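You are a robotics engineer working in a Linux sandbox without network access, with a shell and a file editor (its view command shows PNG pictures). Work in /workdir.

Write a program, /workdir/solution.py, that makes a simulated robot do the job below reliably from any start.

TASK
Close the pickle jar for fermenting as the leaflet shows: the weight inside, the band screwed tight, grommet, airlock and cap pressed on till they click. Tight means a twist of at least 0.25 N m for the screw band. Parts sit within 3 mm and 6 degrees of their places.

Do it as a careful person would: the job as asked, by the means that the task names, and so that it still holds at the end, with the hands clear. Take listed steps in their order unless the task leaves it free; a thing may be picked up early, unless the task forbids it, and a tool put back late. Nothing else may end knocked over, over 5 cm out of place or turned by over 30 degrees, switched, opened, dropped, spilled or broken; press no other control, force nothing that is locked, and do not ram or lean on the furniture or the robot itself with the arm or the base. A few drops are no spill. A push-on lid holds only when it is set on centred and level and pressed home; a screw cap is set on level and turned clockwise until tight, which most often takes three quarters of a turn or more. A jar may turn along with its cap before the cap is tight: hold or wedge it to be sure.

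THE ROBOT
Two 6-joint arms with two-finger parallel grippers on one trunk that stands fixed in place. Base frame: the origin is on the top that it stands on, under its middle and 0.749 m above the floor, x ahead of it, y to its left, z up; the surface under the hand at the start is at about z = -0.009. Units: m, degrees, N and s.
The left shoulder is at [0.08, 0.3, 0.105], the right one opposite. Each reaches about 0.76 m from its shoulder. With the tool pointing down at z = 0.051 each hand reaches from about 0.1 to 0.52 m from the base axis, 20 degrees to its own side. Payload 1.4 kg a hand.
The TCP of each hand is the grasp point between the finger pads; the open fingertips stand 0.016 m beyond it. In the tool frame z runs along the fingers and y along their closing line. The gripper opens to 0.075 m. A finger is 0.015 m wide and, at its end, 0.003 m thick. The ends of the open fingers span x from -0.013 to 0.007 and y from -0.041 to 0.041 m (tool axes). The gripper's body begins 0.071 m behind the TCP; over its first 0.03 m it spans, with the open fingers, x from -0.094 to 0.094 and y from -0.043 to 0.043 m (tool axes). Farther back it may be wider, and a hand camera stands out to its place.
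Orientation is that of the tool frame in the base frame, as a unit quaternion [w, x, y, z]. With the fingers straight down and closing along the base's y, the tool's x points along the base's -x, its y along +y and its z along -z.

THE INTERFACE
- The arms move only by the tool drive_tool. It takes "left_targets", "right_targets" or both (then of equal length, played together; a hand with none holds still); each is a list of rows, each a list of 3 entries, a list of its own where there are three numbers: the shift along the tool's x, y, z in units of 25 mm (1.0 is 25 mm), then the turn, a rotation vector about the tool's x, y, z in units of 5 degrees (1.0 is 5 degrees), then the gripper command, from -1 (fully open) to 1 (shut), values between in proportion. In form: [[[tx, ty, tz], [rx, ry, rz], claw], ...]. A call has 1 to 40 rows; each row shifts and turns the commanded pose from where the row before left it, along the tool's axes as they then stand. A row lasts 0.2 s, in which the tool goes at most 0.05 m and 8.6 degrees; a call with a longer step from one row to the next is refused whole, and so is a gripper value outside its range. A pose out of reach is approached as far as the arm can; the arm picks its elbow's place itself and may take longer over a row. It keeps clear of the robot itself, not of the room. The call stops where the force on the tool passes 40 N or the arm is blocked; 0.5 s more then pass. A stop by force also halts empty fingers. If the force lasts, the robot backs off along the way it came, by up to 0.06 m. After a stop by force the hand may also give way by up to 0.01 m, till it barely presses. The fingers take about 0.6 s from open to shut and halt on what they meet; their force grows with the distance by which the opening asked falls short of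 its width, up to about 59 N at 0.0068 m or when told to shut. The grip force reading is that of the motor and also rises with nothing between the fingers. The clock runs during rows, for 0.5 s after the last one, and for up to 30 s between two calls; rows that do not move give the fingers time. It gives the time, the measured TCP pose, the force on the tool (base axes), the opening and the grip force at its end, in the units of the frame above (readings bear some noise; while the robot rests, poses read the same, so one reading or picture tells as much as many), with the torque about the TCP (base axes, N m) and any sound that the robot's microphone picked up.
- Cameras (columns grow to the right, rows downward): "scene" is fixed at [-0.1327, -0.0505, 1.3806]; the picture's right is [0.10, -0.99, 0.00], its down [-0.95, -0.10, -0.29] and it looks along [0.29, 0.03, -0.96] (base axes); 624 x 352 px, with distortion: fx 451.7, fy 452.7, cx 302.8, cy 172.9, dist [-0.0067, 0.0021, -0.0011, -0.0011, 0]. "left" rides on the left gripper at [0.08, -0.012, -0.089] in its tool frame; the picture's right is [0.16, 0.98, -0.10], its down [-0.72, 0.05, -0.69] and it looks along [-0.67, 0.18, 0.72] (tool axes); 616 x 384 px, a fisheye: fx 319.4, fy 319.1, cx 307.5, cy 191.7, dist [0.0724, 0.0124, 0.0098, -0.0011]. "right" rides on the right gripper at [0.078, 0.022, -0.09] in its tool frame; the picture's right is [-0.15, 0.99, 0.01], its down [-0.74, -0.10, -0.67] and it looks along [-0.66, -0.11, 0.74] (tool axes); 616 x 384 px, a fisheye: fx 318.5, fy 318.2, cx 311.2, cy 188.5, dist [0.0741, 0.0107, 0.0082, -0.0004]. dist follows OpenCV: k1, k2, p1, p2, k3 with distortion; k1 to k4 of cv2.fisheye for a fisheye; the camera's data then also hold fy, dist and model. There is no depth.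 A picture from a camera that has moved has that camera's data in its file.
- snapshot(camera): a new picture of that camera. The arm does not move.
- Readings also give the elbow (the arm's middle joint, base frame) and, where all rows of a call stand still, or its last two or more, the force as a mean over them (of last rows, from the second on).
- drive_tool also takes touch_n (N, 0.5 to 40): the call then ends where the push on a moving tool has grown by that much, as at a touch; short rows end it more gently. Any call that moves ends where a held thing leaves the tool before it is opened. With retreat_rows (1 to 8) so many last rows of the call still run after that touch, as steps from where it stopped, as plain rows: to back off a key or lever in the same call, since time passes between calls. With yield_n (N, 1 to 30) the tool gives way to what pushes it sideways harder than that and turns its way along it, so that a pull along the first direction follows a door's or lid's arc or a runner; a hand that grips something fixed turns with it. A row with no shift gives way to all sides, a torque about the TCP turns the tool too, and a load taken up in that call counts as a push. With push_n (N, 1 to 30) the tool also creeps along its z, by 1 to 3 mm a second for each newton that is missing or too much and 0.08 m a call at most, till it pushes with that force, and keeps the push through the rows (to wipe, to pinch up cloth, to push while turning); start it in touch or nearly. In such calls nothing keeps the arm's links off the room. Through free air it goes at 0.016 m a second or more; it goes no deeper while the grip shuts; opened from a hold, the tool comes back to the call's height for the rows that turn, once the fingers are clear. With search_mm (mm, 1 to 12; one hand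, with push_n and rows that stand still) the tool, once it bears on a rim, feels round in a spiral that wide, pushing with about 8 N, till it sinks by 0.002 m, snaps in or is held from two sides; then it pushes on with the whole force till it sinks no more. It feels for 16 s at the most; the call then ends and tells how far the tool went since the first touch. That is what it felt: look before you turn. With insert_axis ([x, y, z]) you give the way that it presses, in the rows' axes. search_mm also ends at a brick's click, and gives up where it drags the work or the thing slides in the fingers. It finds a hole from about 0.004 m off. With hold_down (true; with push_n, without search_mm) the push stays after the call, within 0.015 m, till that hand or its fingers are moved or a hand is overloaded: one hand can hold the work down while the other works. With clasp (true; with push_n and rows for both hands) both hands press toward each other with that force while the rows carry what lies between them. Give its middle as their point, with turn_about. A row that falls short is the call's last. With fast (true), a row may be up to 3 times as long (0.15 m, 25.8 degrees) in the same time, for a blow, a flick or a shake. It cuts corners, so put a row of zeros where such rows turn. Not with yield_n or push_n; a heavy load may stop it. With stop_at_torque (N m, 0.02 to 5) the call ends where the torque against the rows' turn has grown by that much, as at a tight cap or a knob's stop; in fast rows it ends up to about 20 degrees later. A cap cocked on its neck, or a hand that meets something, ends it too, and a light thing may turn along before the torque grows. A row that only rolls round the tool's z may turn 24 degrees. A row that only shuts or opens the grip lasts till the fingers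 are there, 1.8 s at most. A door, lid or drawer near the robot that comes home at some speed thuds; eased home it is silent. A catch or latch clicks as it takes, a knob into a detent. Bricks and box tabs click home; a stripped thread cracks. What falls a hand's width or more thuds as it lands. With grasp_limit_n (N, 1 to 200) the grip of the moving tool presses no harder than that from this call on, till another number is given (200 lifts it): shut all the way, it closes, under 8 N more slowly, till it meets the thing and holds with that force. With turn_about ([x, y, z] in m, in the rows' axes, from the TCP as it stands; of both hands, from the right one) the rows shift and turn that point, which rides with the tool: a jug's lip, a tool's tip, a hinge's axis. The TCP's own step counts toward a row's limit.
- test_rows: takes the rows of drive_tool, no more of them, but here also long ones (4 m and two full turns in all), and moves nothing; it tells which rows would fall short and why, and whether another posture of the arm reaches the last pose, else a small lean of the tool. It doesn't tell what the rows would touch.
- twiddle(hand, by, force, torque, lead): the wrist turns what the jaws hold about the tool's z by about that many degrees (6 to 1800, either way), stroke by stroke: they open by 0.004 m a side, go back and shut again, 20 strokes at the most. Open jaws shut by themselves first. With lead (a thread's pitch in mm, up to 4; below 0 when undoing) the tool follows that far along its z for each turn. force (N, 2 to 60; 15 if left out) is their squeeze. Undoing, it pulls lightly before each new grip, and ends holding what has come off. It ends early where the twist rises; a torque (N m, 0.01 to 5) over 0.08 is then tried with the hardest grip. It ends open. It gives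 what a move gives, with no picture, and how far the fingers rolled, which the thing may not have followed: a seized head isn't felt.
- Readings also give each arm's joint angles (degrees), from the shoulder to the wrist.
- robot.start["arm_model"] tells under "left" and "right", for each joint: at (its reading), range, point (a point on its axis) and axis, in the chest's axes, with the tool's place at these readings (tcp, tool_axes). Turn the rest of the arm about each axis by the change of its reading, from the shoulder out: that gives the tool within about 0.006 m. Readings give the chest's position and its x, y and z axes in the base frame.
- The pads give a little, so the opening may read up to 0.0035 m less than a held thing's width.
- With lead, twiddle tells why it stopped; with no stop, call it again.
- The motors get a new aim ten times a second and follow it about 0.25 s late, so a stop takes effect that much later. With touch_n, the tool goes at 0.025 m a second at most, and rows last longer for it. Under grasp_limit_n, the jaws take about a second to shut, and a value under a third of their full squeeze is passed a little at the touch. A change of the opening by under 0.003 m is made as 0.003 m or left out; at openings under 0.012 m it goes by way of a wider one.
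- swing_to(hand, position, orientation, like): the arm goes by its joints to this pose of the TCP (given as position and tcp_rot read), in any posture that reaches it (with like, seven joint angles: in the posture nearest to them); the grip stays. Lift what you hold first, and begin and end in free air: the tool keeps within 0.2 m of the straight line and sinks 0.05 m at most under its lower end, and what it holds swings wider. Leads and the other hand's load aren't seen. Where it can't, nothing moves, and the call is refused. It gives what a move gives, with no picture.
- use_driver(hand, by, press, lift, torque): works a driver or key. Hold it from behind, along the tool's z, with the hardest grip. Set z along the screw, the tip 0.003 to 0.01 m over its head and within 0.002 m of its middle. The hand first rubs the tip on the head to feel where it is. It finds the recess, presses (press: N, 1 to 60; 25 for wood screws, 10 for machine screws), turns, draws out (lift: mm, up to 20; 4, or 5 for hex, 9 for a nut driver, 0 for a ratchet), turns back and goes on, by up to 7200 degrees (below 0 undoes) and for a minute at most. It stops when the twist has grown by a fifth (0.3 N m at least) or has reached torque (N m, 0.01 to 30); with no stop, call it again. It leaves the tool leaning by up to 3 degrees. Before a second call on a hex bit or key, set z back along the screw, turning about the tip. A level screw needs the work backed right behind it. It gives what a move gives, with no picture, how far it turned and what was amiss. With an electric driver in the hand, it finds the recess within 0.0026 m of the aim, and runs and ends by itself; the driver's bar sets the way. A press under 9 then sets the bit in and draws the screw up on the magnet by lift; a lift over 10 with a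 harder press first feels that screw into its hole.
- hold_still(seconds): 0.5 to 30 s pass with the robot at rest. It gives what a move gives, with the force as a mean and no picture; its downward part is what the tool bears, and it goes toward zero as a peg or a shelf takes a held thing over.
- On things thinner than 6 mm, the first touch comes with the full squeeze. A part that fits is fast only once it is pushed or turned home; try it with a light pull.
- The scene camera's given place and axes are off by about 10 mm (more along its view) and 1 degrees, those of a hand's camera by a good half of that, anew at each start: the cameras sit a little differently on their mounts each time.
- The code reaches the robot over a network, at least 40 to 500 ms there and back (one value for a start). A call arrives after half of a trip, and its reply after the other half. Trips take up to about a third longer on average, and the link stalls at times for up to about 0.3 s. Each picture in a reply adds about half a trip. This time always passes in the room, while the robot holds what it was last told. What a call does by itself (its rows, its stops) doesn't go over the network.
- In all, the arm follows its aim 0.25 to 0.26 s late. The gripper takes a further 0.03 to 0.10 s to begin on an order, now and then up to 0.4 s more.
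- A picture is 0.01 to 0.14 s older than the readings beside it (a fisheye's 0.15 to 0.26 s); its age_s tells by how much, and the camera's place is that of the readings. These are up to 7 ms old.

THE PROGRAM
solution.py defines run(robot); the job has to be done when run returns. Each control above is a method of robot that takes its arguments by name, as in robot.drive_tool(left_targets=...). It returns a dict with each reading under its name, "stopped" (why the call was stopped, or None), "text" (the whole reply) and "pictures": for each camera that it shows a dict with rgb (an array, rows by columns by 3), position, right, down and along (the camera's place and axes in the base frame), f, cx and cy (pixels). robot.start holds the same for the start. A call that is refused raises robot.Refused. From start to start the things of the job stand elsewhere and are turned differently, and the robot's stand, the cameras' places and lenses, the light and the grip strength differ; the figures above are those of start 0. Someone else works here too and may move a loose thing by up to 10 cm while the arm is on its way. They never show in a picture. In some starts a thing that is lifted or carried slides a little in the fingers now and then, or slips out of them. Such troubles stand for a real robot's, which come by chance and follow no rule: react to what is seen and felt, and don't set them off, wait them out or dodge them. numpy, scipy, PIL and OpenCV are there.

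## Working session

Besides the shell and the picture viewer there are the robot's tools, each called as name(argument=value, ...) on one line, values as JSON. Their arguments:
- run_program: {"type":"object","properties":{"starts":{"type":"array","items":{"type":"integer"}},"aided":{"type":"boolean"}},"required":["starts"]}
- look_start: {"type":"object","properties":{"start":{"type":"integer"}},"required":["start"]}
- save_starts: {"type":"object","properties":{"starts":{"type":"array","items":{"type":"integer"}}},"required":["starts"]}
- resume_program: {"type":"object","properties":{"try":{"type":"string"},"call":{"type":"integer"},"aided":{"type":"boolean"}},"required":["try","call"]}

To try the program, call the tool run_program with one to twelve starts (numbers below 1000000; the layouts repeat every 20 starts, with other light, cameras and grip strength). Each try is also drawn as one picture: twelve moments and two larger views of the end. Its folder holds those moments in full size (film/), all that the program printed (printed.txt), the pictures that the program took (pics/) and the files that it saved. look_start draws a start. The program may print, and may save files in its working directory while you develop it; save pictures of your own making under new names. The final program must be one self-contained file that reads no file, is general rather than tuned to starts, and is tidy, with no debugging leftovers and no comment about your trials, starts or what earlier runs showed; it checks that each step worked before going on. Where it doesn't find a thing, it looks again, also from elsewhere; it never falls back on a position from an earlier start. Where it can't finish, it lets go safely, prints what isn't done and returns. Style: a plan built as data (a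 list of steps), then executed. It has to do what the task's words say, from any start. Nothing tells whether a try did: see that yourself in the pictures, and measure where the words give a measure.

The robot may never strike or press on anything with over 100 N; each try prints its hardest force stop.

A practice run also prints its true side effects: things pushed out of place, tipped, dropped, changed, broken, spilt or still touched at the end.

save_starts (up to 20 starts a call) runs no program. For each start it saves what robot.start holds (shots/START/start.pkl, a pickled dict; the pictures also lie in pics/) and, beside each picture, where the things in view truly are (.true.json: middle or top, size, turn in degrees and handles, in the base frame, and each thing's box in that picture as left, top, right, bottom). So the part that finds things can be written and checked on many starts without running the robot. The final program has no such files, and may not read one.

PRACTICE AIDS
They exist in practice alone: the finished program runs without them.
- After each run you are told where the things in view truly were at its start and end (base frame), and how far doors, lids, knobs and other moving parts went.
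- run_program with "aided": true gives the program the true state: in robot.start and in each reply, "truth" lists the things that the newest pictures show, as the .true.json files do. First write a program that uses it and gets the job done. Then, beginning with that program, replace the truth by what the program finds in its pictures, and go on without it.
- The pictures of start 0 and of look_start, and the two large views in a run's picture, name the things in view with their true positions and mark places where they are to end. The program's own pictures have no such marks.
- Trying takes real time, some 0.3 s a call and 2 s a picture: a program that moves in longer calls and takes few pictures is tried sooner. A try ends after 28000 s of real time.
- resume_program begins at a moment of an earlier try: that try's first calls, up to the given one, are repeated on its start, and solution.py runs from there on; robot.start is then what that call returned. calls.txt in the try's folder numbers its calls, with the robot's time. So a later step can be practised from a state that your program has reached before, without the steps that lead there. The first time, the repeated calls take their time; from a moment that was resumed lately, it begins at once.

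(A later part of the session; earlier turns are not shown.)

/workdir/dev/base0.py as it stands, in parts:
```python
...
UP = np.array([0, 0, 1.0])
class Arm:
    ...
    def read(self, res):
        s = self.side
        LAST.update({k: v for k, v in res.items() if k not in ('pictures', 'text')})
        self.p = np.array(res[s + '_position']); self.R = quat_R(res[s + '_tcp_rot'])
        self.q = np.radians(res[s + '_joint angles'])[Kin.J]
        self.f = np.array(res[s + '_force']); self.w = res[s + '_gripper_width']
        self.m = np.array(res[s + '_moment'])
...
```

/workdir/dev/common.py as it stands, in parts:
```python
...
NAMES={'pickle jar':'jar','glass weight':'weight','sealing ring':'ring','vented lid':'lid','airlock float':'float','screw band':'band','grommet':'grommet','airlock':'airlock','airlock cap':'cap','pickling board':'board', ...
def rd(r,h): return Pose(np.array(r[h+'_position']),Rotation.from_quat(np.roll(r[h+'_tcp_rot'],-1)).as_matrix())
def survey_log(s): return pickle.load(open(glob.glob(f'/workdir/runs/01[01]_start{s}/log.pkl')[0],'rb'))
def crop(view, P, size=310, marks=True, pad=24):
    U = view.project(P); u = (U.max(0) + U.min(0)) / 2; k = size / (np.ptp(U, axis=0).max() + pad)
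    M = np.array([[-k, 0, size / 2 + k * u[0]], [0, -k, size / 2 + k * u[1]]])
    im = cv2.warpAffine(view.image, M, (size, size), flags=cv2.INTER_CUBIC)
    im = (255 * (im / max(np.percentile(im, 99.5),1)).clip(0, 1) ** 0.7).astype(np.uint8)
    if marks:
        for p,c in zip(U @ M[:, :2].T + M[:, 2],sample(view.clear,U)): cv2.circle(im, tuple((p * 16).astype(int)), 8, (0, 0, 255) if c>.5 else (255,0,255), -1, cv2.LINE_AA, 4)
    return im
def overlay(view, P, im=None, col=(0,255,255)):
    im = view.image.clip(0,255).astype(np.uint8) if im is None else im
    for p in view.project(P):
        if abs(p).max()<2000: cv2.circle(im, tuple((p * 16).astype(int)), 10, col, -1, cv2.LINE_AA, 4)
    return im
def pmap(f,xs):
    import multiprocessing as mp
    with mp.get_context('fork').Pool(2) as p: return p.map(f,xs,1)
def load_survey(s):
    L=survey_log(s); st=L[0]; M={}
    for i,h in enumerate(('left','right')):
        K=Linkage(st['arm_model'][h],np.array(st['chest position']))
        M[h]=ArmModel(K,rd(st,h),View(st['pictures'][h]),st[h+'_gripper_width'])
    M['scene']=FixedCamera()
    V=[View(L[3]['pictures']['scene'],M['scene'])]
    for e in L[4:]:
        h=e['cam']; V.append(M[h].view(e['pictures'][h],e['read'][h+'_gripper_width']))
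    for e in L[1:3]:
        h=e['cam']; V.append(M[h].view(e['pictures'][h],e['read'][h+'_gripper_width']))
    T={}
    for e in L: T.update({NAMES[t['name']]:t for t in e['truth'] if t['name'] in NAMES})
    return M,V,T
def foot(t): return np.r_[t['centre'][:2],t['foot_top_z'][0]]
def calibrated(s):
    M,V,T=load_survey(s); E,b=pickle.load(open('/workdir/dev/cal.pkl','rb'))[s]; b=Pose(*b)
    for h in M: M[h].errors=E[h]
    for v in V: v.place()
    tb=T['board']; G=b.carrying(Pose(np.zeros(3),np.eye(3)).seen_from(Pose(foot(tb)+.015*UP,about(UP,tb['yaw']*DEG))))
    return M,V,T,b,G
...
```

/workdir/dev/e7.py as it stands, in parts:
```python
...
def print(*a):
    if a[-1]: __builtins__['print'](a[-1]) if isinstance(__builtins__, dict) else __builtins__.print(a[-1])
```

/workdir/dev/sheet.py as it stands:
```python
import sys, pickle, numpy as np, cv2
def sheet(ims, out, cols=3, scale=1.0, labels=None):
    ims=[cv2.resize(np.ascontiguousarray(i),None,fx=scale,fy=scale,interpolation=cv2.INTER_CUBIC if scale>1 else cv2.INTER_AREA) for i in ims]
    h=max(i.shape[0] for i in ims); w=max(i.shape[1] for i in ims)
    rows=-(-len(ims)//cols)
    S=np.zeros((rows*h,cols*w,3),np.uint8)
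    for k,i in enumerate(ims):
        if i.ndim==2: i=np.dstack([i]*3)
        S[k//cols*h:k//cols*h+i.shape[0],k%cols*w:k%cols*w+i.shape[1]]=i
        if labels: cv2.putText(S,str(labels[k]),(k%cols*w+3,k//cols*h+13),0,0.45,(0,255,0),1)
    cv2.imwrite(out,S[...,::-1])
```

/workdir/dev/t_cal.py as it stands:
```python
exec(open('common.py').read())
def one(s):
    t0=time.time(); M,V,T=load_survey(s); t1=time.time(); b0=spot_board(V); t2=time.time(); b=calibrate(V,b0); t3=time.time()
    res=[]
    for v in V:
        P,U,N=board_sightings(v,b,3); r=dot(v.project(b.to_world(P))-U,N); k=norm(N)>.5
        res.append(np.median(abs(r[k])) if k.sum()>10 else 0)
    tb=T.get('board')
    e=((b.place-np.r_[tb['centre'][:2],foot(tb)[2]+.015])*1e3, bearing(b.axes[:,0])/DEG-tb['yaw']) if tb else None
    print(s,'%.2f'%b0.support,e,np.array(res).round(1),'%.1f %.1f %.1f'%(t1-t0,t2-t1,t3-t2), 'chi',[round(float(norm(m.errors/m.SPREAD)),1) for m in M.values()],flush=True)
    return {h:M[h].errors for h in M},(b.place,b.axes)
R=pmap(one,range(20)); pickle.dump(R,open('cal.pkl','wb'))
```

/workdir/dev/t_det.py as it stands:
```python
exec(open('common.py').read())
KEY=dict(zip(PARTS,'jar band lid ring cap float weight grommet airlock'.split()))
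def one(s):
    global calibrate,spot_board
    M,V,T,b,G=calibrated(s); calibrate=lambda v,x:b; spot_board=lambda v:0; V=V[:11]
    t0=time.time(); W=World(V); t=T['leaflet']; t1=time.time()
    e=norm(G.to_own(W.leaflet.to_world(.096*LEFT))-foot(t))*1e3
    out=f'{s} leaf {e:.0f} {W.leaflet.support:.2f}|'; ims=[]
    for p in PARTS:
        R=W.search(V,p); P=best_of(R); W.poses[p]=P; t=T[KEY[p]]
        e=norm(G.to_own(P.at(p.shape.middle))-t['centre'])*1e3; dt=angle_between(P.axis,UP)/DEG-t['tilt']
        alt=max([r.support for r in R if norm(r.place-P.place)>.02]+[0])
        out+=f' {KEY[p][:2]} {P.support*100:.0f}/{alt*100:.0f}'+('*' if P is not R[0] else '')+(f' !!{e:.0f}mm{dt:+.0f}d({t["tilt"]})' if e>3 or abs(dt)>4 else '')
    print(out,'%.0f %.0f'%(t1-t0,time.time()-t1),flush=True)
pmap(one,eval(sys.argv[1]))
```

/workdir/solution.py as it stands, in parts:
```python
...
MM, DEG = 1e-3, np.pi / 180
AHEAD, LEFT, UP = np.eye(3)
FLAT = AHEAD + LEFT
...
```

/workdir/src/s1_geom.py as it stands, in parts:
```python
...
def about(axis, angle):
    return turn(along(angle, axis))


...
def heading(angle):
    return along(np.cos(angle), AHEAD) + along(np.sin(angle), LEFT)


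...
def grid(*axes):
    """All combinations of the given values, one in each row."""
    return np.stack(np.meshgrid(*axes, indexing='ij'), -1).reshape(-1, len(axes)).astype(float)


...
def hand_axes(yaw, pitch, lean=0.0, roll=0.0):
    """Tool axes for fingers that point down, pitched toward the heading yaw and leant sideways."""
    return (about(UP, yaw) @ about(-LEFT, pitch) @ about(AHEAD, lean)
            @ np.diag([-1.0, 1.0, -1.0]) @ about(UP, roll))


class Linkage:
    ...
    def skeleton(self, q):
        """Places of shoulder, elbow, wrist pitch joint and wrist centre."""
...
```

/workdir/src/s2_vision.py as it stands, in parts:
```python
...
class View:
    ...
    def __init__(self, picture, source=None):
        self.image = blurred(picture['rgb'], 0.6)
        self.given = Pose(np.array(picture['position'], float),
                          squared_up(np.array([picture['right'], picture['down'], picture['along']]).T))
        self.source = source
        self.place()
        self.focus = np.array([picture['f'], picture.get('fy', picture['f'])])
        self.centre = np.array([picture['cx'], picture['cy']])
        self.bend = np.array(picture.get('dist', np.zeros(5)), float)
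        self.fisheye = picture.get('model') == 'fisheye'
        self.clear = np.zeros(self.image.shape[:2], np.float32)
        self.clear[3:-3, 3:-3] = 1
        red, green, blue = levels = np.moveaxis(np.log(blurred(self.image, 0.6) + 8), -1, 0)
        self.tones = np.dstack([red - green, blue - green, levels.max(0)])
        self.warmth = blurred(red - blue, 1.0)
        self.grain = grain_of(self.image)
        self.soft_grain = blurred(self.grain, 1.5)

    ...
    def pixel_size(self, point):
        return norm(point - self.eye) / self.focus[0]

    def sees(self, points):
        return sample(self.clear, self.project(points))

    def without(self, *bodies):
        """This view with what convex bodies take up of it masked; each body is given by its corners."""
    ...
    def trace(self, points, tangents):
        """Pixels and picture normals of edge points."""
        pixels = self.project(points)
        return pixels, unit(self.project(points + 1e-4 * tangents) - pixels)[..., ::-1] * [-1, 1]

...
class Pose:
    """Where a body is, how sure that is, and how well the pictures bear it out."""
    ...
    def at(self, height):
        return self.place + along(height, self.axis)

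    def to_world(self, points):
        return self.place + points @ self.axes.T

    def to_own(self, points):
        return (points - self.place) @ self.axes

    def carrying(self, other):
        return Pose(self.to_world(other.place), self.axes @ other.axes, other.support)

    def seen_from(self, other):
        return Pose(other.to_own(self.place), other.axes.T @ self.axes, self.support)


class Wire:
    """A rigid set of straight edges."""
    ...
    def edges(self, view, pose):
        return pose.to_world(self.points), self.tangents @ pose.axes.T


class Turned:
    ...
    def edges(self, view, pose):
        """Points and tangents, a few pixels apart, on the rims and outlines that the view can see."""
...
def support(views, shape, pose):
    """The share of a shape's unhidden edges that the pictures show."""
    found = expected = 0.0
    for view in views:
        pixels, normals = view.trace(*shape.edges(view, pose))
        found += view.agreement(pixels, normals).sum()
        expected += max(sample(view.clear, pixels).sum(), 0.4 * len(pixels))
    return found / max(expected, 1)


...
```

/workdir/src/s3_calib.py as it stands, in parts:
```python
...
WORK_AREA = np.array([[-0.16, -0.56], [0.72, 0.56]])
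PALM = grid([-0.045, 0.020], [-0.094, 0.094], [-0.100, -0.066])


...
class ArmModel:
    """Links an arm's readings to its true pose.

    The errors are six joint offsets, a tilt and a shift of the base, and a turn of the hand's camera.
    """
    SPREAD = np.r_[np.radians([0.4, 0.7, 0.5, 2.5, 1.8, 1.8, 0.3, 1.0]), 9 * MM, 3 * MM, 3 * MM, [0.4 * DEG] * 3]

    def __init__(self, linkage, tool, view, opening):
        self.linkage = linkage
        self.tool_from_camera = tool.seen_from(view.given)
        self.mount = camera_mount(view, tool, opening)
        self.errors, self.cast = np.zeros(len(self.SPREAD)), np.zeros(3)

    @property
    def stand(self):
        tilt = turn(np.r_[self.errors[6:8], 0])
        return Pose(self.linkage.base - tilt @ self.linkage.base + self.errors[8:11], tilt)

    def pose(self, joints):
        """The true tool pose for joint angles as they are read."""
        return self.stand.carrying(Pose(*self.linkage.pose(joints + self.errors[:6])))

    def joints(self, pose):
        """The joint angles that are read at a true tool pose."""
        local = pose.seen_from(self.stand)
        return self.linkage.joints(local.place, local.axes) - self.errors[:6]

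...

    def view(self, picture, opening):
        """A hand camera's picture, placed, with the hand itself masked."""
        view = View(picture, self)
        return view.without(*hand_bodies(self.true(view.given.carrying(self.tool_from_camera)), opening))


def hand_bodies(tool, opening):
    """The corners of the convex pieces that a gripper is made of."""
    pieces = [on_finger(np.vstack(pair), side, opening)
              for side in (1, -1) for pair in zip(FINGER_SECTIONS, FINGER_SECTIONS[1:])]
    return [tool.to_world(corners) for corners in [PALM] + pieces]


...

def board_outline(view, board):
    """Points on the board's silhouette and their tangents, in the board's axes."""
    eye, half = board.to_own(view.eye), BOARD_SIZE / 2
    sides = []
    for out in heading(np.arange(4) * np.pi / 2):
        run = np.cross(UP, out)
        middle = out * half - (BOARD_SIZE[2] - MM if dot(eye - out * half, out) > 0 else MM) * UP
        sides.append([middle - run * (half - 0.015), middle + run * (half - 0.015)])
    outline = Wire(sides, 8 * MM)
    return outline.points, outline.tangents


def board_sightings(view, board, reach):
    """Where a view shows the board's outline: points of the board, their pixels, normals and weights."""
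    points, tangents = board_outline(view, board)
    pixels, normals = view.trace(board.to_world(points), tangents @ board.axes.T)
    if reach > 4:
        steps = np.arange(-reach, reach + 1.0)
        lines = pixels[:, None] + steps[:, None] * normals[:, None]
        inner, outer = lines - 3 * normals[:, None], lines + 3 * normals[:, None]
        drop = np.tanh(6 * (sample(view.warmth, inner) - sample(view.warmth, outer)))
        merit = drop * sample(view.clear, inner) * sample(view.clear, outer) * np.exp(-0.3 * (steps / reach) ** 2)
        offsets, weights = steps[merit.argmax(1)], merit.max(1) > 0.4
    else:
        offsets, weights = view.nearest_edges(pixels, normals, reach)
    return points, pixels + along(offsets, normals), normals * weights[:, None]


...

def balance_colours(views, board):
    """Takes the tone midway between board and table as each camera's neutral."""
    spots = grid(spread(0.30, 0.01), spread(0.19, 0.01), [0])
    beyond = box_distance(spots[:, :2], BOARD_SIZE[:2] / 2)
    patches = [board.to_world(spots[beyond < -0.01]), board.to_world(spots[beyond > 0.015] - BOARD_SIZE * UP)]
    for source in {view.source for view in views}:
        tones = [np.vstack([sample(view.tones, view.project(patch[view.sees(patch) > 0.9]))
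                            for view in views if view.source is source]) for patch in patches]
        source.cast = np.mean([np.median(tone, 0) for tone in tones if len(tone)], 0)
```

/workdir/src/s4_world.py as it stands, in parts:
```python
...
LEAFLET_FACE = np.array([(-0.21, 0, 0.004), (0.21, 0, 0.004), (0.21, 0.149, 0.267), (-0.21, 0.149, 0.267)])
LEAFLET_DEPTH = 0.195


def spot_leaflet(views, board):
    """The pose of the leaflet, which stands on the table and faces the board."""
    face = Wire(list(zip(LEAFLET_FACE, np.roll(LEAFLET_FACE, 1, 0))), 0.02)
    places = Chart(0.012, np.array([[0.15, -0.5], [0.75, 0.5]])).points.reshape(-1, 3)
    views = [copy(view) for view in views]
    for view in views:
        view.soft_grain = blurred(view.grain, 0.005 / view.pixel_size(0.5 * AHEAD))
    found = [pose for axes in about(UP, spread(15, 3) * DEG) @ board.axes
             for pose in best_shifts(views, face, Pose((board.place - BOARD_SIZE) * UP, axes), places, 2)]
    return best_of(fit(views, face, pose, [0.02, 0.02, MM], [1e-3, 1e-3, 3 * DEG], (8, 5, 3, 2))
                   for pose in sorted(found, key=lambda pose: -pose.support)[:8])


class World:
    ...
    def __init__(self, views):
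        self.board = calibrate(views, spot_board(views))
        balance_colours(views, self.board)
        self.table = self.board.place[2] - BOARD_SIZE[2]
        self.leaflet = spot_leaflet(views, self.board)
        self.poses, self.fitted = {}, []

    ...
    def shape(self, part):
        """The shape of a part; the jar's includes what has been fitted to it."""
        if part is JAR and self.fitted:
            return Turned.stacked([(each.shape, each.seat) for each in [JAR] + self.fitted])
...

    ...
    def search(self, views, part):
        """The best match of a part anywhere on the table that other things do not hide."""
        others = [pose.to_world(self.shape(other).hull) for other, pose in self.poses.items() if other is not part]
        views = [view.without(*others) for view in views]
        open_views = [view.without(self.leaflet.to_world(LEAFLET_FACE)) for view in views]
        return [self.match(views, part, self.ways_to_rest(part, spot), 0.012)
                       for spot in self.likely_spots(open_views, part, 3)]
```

View /workdir/v/a.png

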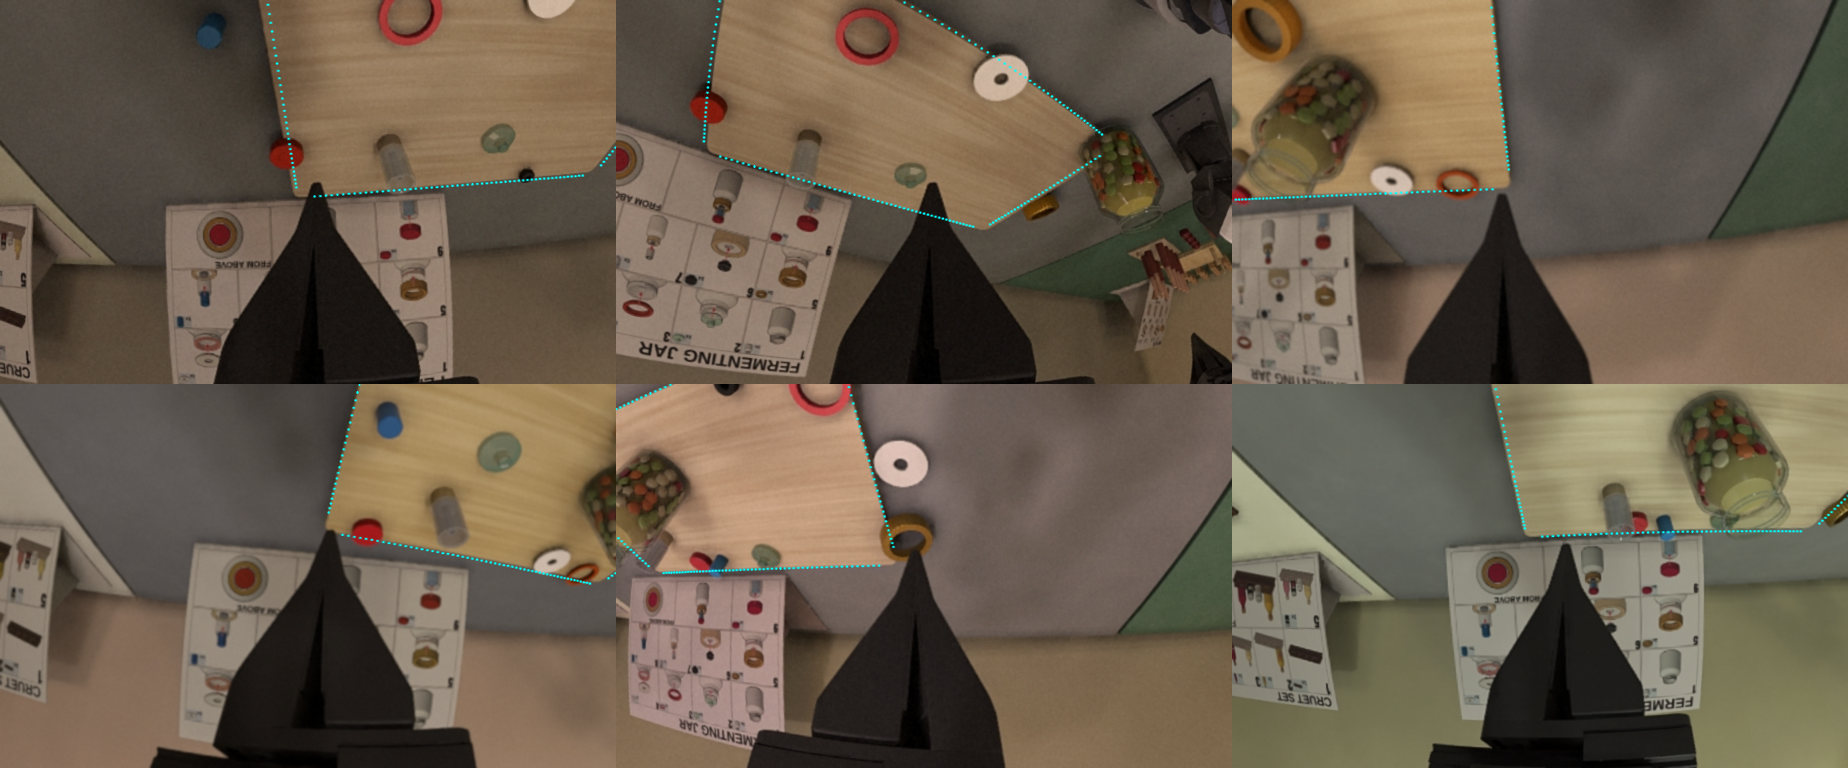

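```bash
cd /workdir && python - <<'E'
s=open('src/s3_calib.py').read()
s=s.replace("[0.4, 0.7, 0.5, 2.5, 1.8, 1.8, 0.3, 1.0]","[0.4, 1.0, 0.5, 2.5, 1.8, 1.8, 0.3, 1.3]")
s=s.replace('''def board_outline(view, board):
    """Points on the board's silhouette and their tangents, in the board's axes."""''','''def board_outline(view, board):
    """The four sides of the board's silhouette, in the board's axes."""''')
s=s.replace('''    outline = Wire(sides, 8 * MM)
    return outline.points, outline.tangents
''','''    return np.array(sides)
''')
s=s.replace('''    points, tangents = board_outline(view, board)
    pixels, normals = view.trace(board.to_world(points), tangents @ board.axes.T)
''','''    outline = Wire(board_outline(view, board), 8 * MM)
    pixels, normals = view.trace(*outline.edges(view, board))
''').replace("return points, pixels + along","return outline.points, pixels + along")
s=s.replace('''def balance_colours''','''def anchor(view, board):
    """Takes up the play that calibration leaves, by nudging one view's camera on to the board's outline."""
    camera = Pose(view.eye, view.axes)
    outline = Wire(camera.to_own(board.to_world(board_outline(view, board))), 8 * MM)
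    camera = camera.carrying(camera.seen_from(fit([view], outline, camera, MM, 0.3 * DEG, (6, 4, 3, 2))))
    view.eye, view.axes = camera.place, camera.axes


def balance_colours''')
open('src/s3_calib.py','w').write(s)
E
cd dev && python t_cal.py >/dev/null; cat > t_s.py <<'E'
exec(open('common.py').read())
ims=[]
def boxw(lo,hi):
    c=grid(*zip(lo,hi)); return Wire([(a,b) for a in c for b in c if (a!=b).sum()==1 and (a<=b).all()],.006).points
def circ(c,r): return np.array(c)+r*heading(np.arange(40)*np.pi/20)
for s,ks in((4,(2,4,7)),(1,(0,4,9))):
    M,V,T,b,G=calibrated(s)
    for k in ks:
        anchor(V[k],b)
        P=[circ((0,0,0),.055),circ((0,0,.05),.055),circ((0,0,.12),.035),circ((0,0,.2),.02),circ((0,0,.4),.02)]
        for h,sg in(('left',1),('right',-1)):
            m=M[h]; P+=[m.stand.to_world(x) for x in (boxw((.024,sg*.3-.1,0),(.096,sg*.3+.1,.02)),circ((.06,sg*.3,.06),.045))]
            if k==0 or m is not V[k].source:
                q=m.linkage.joints(m.linkage.base+.22*heading(sg*45*DEG)+.27*UP,hand_axes(sg*45*DEG,35*DEG)); sk=m.stand.to_world(np.array(m.linkage.skeleton(q+m.errors[:6])))
                P+=[Wire(list(zip(sk,sk[1:])),.01).points,m.pose(q).to_world(boxw((-.09,-.075,-.1),(.015,.075,-.066))),m.pose(q).to_world(boxw(m.mount.place-.015,m.mount.place+.015))]
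        ims.append((255*(overlay(V[k],np.vstack(P))/255)**.6).astype(np.uint8))
sheet(ims,'/workdir/v/a.png',3,1)
E
python t_s.py
```

```text
(no output)
```

View /workdir/v/a.png

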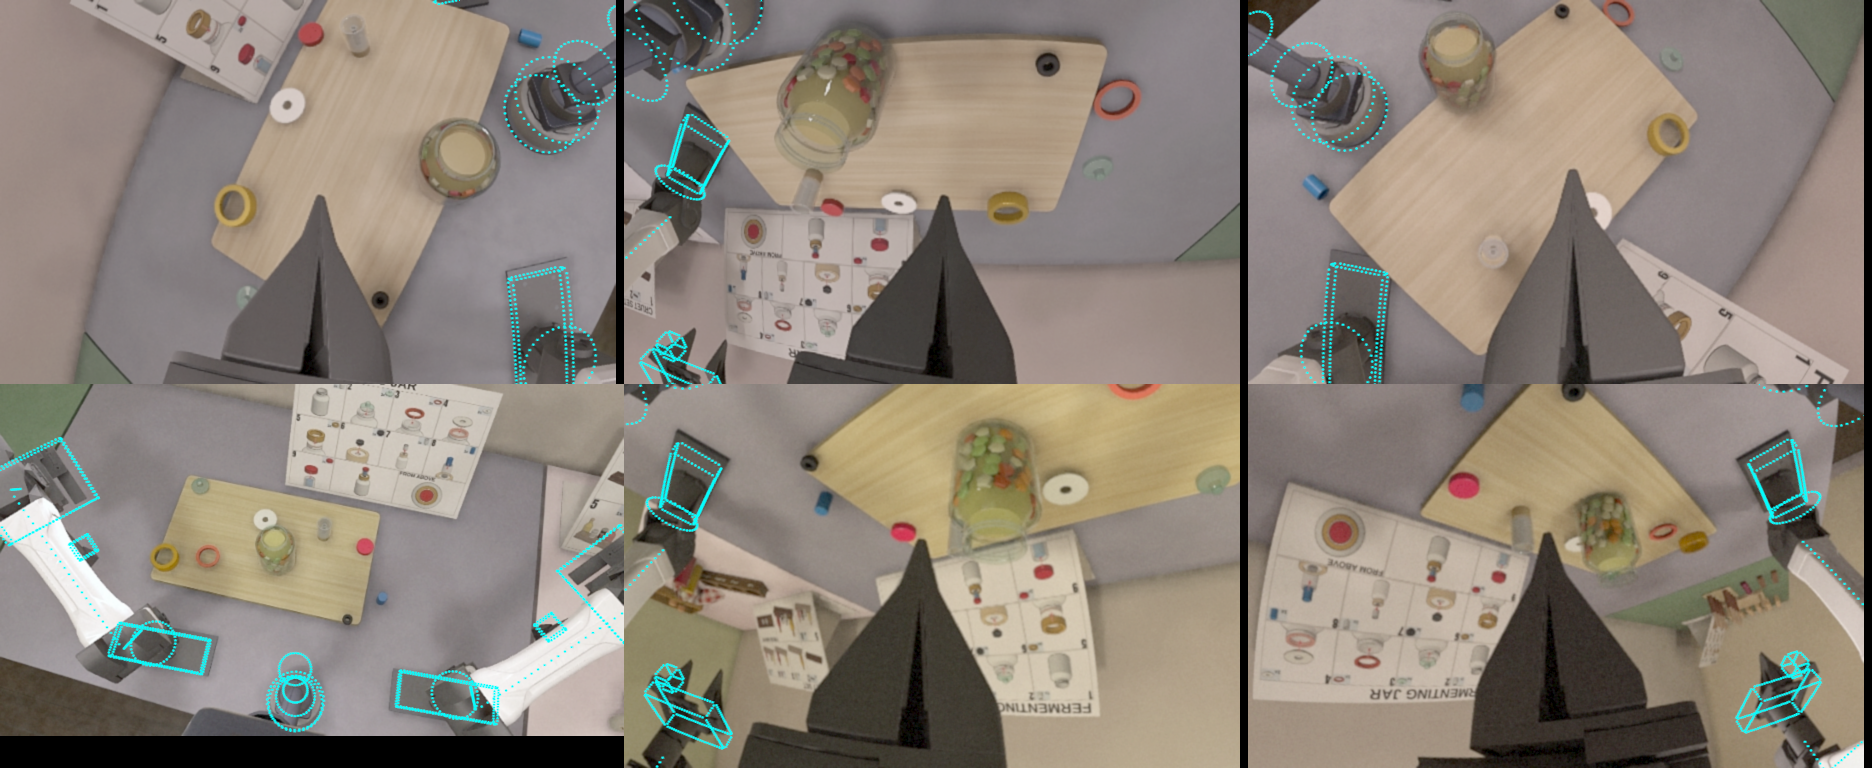

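```bash
cd /workdir && python - <<'E'
s=open('src/s3_calib.py').read()
s=s.replace('''PALM = grid([-0.045, 0.020], [-0.094, 0.094], [-0.100, -0.066])
''','''CUBE = grid([-1, 1], [-1, 1], [-1, 1])
PALM = grid([-0.090, 0.020], [-0.094, 0.094], [-0.100, -0.066])
''')
s=s.replace('''    def view(self, picture, opening):''','''    def skeleton(self, joints):
        return self.stand.to_world(np.stack(self.linkage.skeleton(joints + self.errors[:6]), -2))

    def bodies(self, joints, opening):
        """The corners of convex pieces that cover the arm."""
        tool, chain = self.pose(joints), np.vstack([self.linkage.base, self.skeleton(joints)])
        links = [np.vstack([a + 0.04 * CUBE, b + 0.04 * CUBE]) for a, b in zip(chain, chain[1:])]
        stalk = np.vstack([chain[-1] + 0.01 * CUBE, tool.to_world(self.mount.place + 0.02 * CUBE)])
        return links + [stalk] + hand_bodies(tool, opening)

    def view(self, picture, opening):''')
open('src/s3_calib.py','w').write(s)
s=open('src/s2_vision.py').read()
s=s.replace("        self.source = source\n","        self.source, self.arms = source, []\n")
open('src/s2_vision.py','w').write(s)
s=open('src/s4_world.py').read()
s=s.replace('''LEAFLET_DEPTH = 0.195
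''','''LEAFLET_DEPTH = 0.195
# The robot's fixed pieces as boxes (middle, half size): the arms' foot plates, the mast's foot and its pole.
FIXTURES = np.array([[(0.06, 0.3, 0), (0.045, 0.115, 0.025)], [(0.06, -0.3, 0), (0.045, 0.115, 0.025)],
                     [(0, 0, 0), (0.058, 0.035, 0.06)], [(0, 0, 0), (0.035, 0.058, 0.06)],
                     [(0, 0, 0), (0.046, 0.046, 0.1)], [(-0.05, 0, 0.35), (0.075, 0.03, 0.25)]])
''')
s=s.replace('''        balance_colours(views, self.board)
''','''        for view in views:
            anchor(view, self.board)
        balance_colours(views, self.board)
''')
s=s.replace('''        open_views = [view.without(self.leaflet.to_world(LEAFLET_FACE)) for view in views]''','''        fixed = [self.leaflet.to_world(LEAFLET_FACE)] + [middle + half * CUBE for middle, half in FIXTURES]
        open_views = [view.without(*fixed, *view.arms) for view in views]''')
s=s.replace("0.005 / view.pixel_size(0.5 * AHEAD)","0.007 / view.pixel_size(view.eye * FLAT)").replace("places, 2)]","places, 4)]").replace("-pose.support)[:8])","-pose.support)[:16])")
open('src/s4_world.py','w').write(s)
s=open('dev/common.py').read()
s=s.replace('''    T={}
    for e in L''','''    for v,e in zip(V,L[3:]):
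        v.arms=[x for h in('left','right') for x in M[h].bodies(M[h].linkage.joints(rd(e['read'],h).place,rd(e['read'],h).axes),e['read'][h+'_gripper_width'])[:2 if e['cam']==h else None]]
    T={}
    for e in L''')
open('dev/common.py','w').write(s)
s=open('dev/t_det.py').read()
s=s.replace("if e>3 or abs(dt)>4","if e>5 or abs(dt)>6")
s=s.replace("    print(out,","""        if e>5 or abs(dt)>6:
            Q=P if e<20 else Pose(G.to_world(foot(t)),np.eye(3))
            for Q in ([P] if e<20 else [P,Q]):
                for v in sorted([v for v in V if v.sees(Q.at(p.shape.middle))>.5],key=lambda v:v.pixel_size(Q.place))[:2]: ims.append((crop(v,p.shape.edges(v,Q)[0],200),f'{s} {KEY[p]}'+' T'*(Q is not P)))
    print(out,""").replace("pmap(one,eval(sys.argv[1]))","""    return ims
I=sum(pmap(one,eval(sys.argv[1])),[]); sheet([i for i,l in I],'/workdir/v/a.png',8,1,[l for i,l in I])""")
open('dev/t_det.py','w').write(s)
E
cd dev && python t_det.py "range(20)" 2>&1 | tail -22
```

```text
1 leaf 2 0.69| ja 19/5 ba 50/8 li 76/12 ri 74/16 ca 66/0* fl 49/0* we 39/0* gr 43/17 !!4mm+8d(0) ai 11/6* !!263mm+89d(0) 2 8
0 leaf 1 0.67| ja 29/4 ba 65/4 li 66/7 ri 51/18* ca 72/33 fl 48/0* we 32/0 !!5mm+139d(0) gr 32/3 ai 11/9* !!86mm+58d(0) 2 8
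2 leaf 2 0.61| ja 26/8 ba 46/11 li 58/8 ri 72/17* ca 70/10 fl 42/0* we 32/13 gr 59/45 !!7mm+1d(0) ai 39/28 2 8
3 leaf 4 0.70| ja 31/3 ba 64/9 li 71/2 ri 77/10 ca 69/0 fl 53/0* we 41/11 gr 53/8 ai 18/9* !!551mm+90d(0) 2 8
4 leaf 472 0.20| ja 18/6 ba 53/0 li 72/19 ri 61/11* ca 68/22 fl 30/0* we 38/6 !!6mm+2d(0) gr 44/38 ai 35/12 2 9
5 leaf 2 0.74| ja 36/7 !!6mm+1d(0) ba 52/10 li 63/6 ri 70/16* ca 73/0 fl 35/0 we 46/0* gr 62/7 ai 28/17* 2 8
7 leaf 2 0.60| ja 29/3 !!5mm+1d(0) ba 44/10 li 45/11 ri 52/14 ca 32/0 !!2mm-12d(37) fl 37/0* we 29/13 gr 54/21 ai 22/22* 2 8
6 leaf 1 0.56| ja 16/3 !!5mm+1d(0) ba 62/0 li 74/4 ri 71/13* ca 66/0 fl 47/0* we 33/6 gr 62/15 ai 29/8* 2 8
8 leaf 378 0.26| ja 19/3 ba 7/5* !!417mm+90d(0) li 13/11* !!596mm+4d(0) ri 75/18* ca 75/6 fl 0/0 !!453mm+91d(0) we 40/0 gr 24/24 !!639mm+89d(0) ai 34/25* 2 7
9 leaf 2 0.62| ja 23/4 !!7mm+0d(0) ba 57/7 li 40/0 ri 59/12* ca 62/14 fl 34/0* !!5mm+1d(0) we 16/10 gr 33/0 ai 10/7 !!501mm+89d(0) 2 10
10 leaf 1 0.68| ja 21/1 ba 68/17 li 71/5 ri 74/11 ca 72/0 fl 55/0* we 15/6 gr 54/5 ai 35/10 2 8
11 leaf 2 0.62| ja 29/7 !!10mm-12d(12) ba 70/4 li 74/12 ri 29/16 !!14mm+179d(0) ca 56/49 fl 48/0* we 31/0 gr 52/10 ai 16/13* !!565mm+90d(0) 2 9
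12 leaf 3 0.58| ja 16/2 ba 43/10 li 50/5 ri 50/11* ca 50/0 fl 46/0 we 29/5 !!5mm+136d(0) gr 35/7 !!5mm+6d(0) ai 18/15 !!93mm+58d(0) 2 8
13 leaf 4 0.67| ja 31/11 ba 60/10 li 70/18 ri 65/18 ca 72/0 fl 44/0* we 25/0 gr 63/24 ai 12/10* !!379mm+89d(0) 2 8
14 leaf 3 0.55| ja 15/1 ba 49/13 li 74/2 ri 68/17* ca 77/0 fl 51/0* we 35/7 gr 53/2 ai 43/8 2 9
15 leaf 3 0.36| ja 27/1 ba 61/0 li 64/7 ri 61/17* ca 75/0 fl 38/0* we 11/6 gr 55/18 ai 13/12 !!534mm+91d(0) 2 8
16 leaf 2 0.64| ja 17/4 ba 62/6 li 74/8 ri 69/17* ca 62/0 fl 44/0* we 27/8 !!2mm+14d(0) gr 45/22 ai 34/14 2 8
17 leaf 3 0.62| ja 24/2 ba 50/5 !!6mm+2d(0) li 71/0 !!8mm+1d(0) ri 58/11 !!5mm+0d(25) ca 74/0 fl 49/0* we 55/4 gr 51/8 ai 27/16 !!555mm+92d(0) 2 9
18 leaf 2 0.65| ja 28/5 ba 78/10 li 57/1 ri 52/13* ca 70/0 fl 41/0* we 41/0 gr 55/3 ai 26/12* 2 9
19 leaf 3 0.75| ja 21/6 ba 47/16 li 57/8 ri 60/13* ca 74/0 fl 51/0* we 52/16 gr 67/6 ai 10/9 !!372mm+91d(0) 2 9
```

View /workdir/v/a.png

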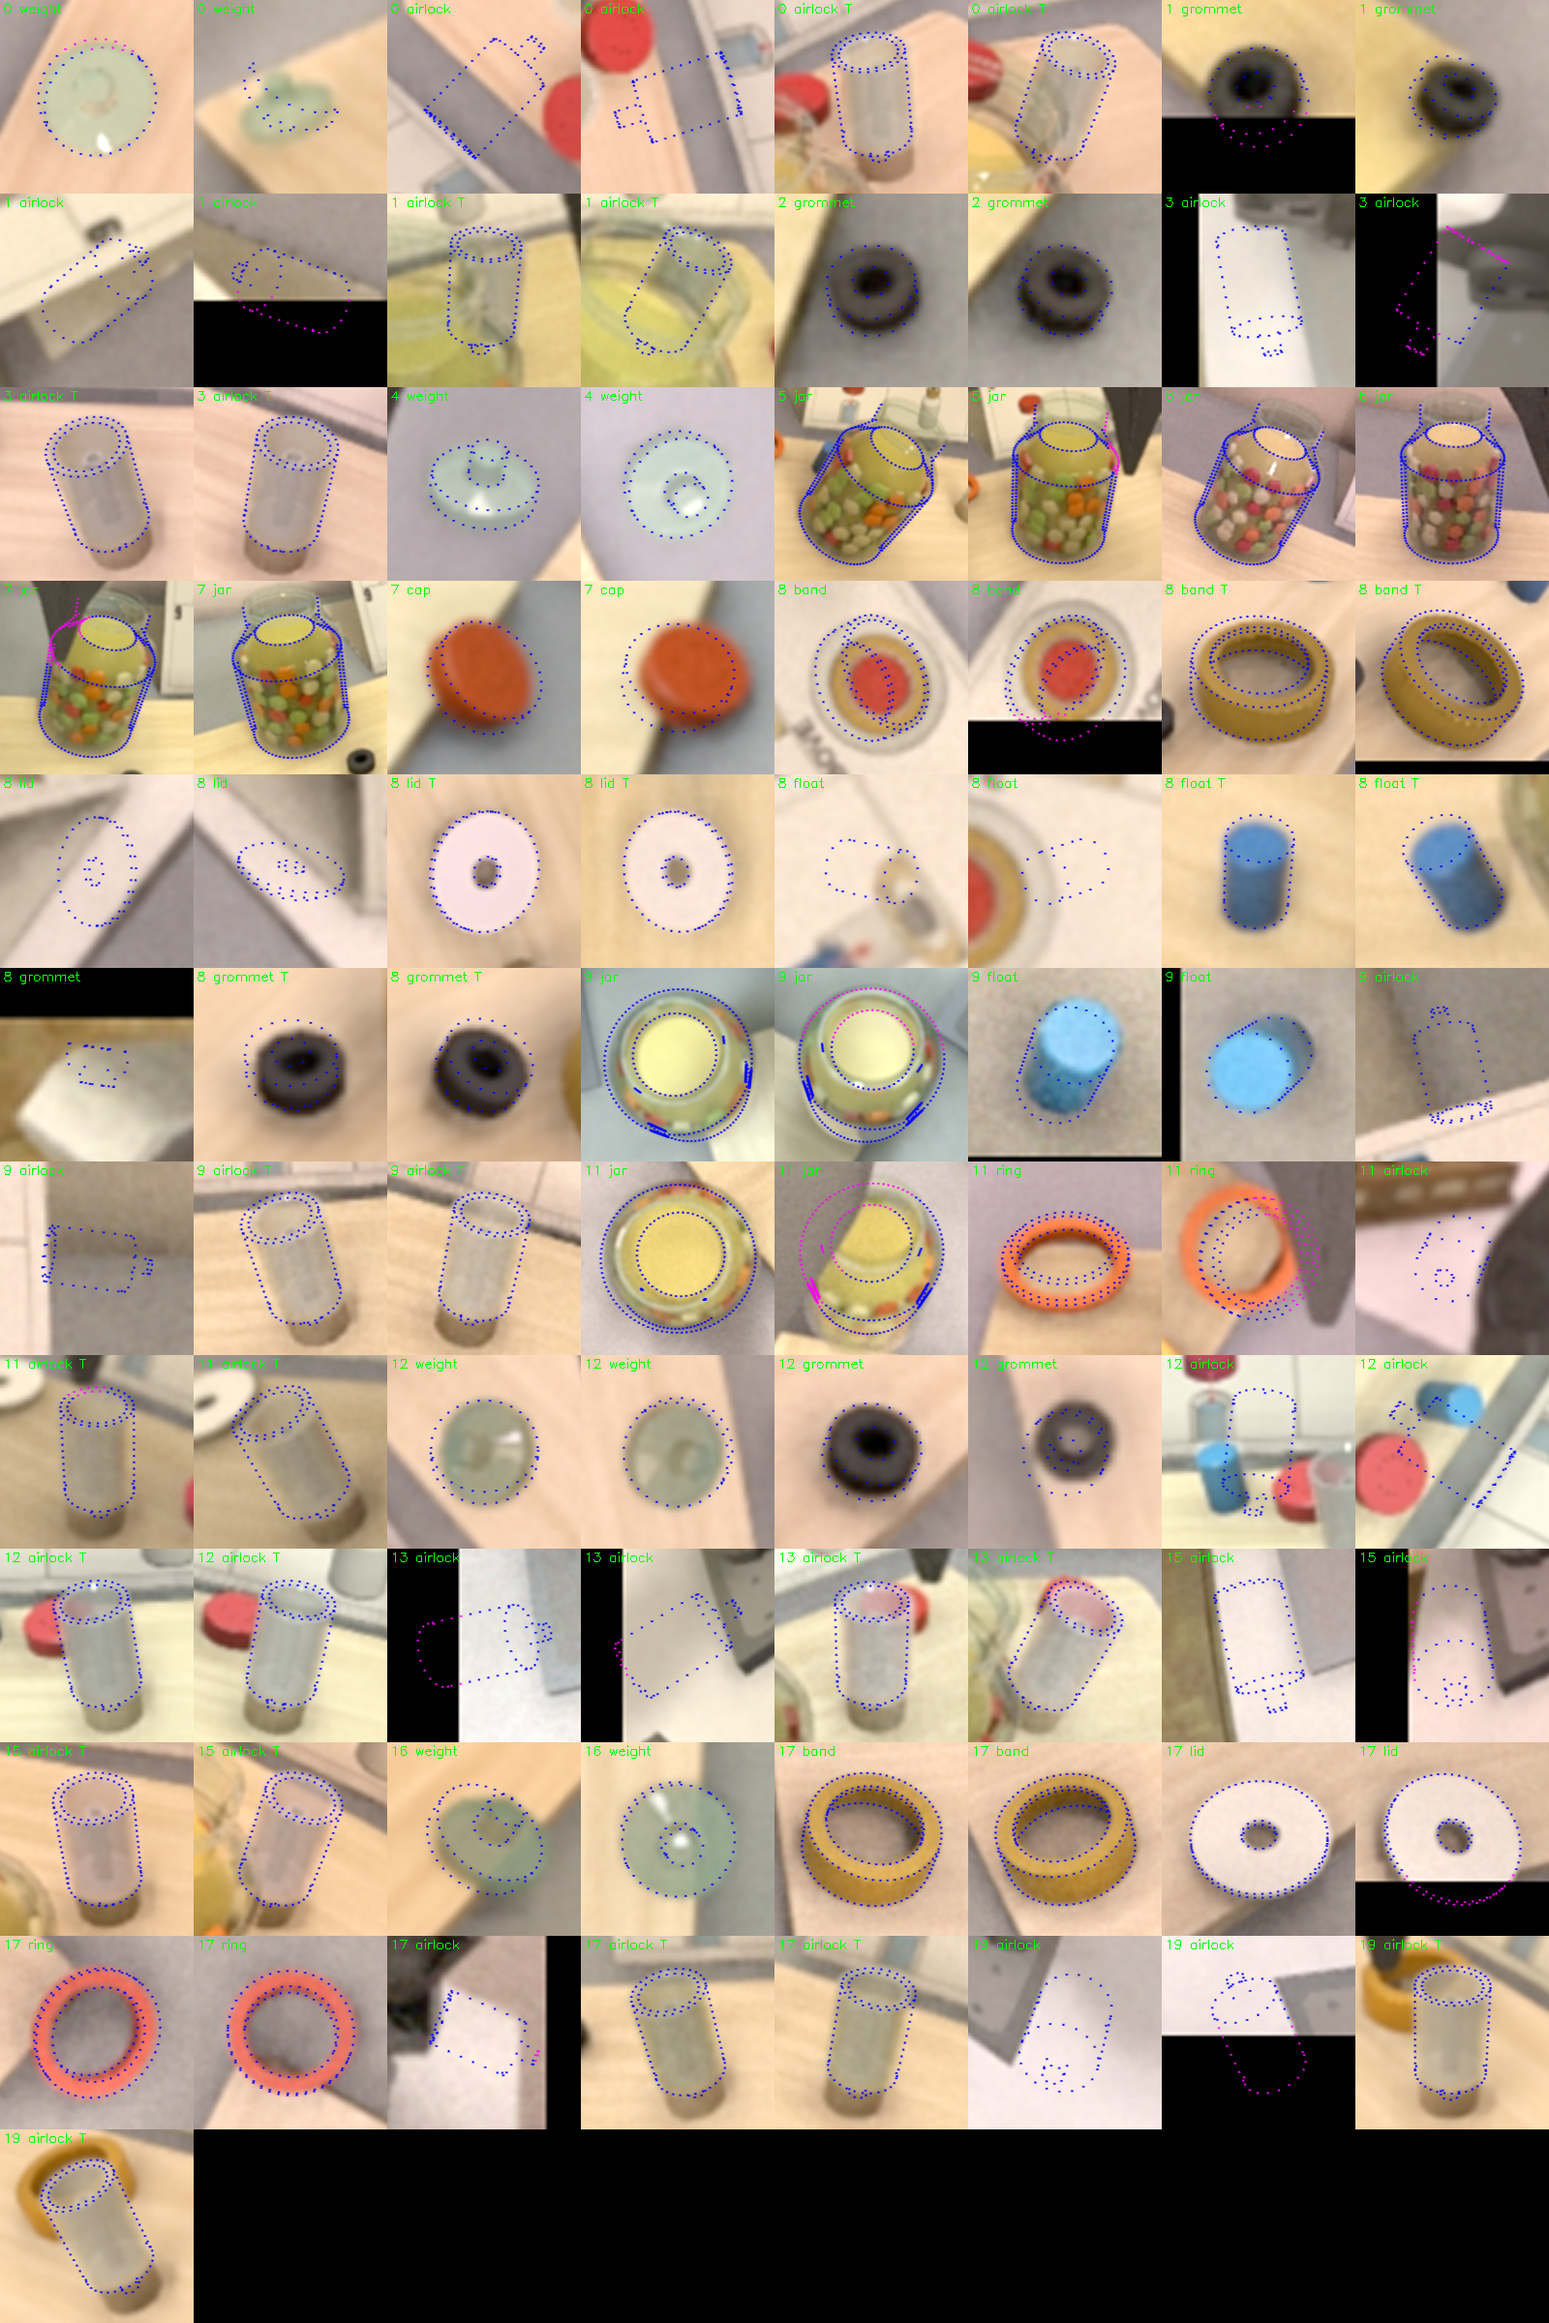

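```bash
cd /workdir/dev && cat > t_s.py <<'E'
exec(open('common.py').read())
KEY=dict(zip(PARTS,'jar band lid ring cap float weight grommet airlock'.split()))
for s in range(20):
    T={}
    for e in survey_log(s): T.update({NAMES[t['name']]:t for e in [e] for t in e['truth'] if t['name'] in NAMES})
    tb,tl=T['board'],T['leaflet']; B=Pose(foot(tb),about(UP,tb['yaw']*DEG))
    print(s,(B.to_own(foot(tl))*1e3).round()[:2],tl['yaw']-tb['yaw'],end='; ')
print()
for s in (17,9,2,5):
    M,V,T,b,G=calibrated(s); V=V[:11]
    for anch in (0,1):
        if anch: [anchor(v,b) for v in V]
        o=''
        for p in PARTS:
            t=T[KEY[p]]
            if t['tilt']>1: continue
            Q=Pose(G.to_world(foot(t)),np.eye(3)); vs=[v for v in V if v.sees(Q.at(p.shape.middle))>.5]
            P=fit(vs,p.shape,Q,.005,.2*DEG); o+=f' {KEY[p][:2]}{((P.place-Q.place)*1e3).round().astype(int)}'
        print(s,o)
E
python t_s.py
```

```text
0 [297. 280.] 2.0; 1 [208. 267.] 0.0; 2 [200. 270.] 0.0; 3 [180. 258.] -2.0; 4 [201. 270.] 0.0; 5 [159. 284.] 4.0; 6 [197. 262.] -3.0; 7 [232. 261.] 1.0; 8 [189. 262.] -1.0; 9 [233. 255.] -4.0; 10 [227. 253.] -1.0; 11 [204. 261.] -2.0; 12 [166. 265.] -1.0; 13 [209. 283.] 2.0; 14 [209. 295.] 5.0; 15 [139. 272.] 3.0; 16 [185. 273.] 0.0; 17 [253. 267.] -1.0; 18 [257. 262.] -3.0; 19 [186. 264.] 1.0; 
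17  ja[0 0 0] ba[-3  0  0] li[-2  1  0] ca[0 1 0] fl[-1  0 -1] we[ 0 -1 -1] gr[ 0  1 -1] ai[ 0  0 -1]
17  ja[-1  0  0] ba[-2  1  0] li[-2  1 -1] ca[ 1  1 -1] fl[-1  0 -1] we[ 0  0 -2] gr[ 0  1 -1] ai[0 1 0]
9  ja[-1  0  0] li[-1 -1  1] ri[0 0 0] ca[ 0  0 -1] fl[ 0 -1 -3] we[-1 -1  2] gr[0 0 0] ai[0 0 0]
9  ja[-1  0  0] li[-1 -1 -1] ri[-1  0 -3] ca[ 0  0 -2] fl[ 0 -2 -4] we[ 0  0 -2] gr[ 0  1 -2] ai[ 1  1 -1]
2  ja[-1  0  0] li[-1  1 -1] ri[ 0  0 -3] ca[ 1 -1 -2] fl[-1 -2 -1] we[ 0  0 -2] gr[-1 -1 -1] ai[ 0 -1 -1]
2  ja[0 0 0] li[-1  0  0] ri[ 0  0 -2] ca[ 1 -2 -3] fl[-1 -2 -3] we[ 0  0 -1] gr[-1 -2  2] ai[ 0 -1 -1]
5  ja[ 1 -1  0] ba[-1  1  0] ri[ 0 -1 -1] ca[-1 -1 -1] fl[ 0  0 -2] we[ 1  0 -1] gr[-1  0 -1] ai[ 0 -1  0]
5  ja[ 1 -1  0] ba[-1  0 -1] ri[ 0 -1 -1] ca[ 0 -2 -2] fl[ 0  0 -1] we[ 1  0 -1] gr[-1 -1 -2] ai[ 0 -1 -1]
```

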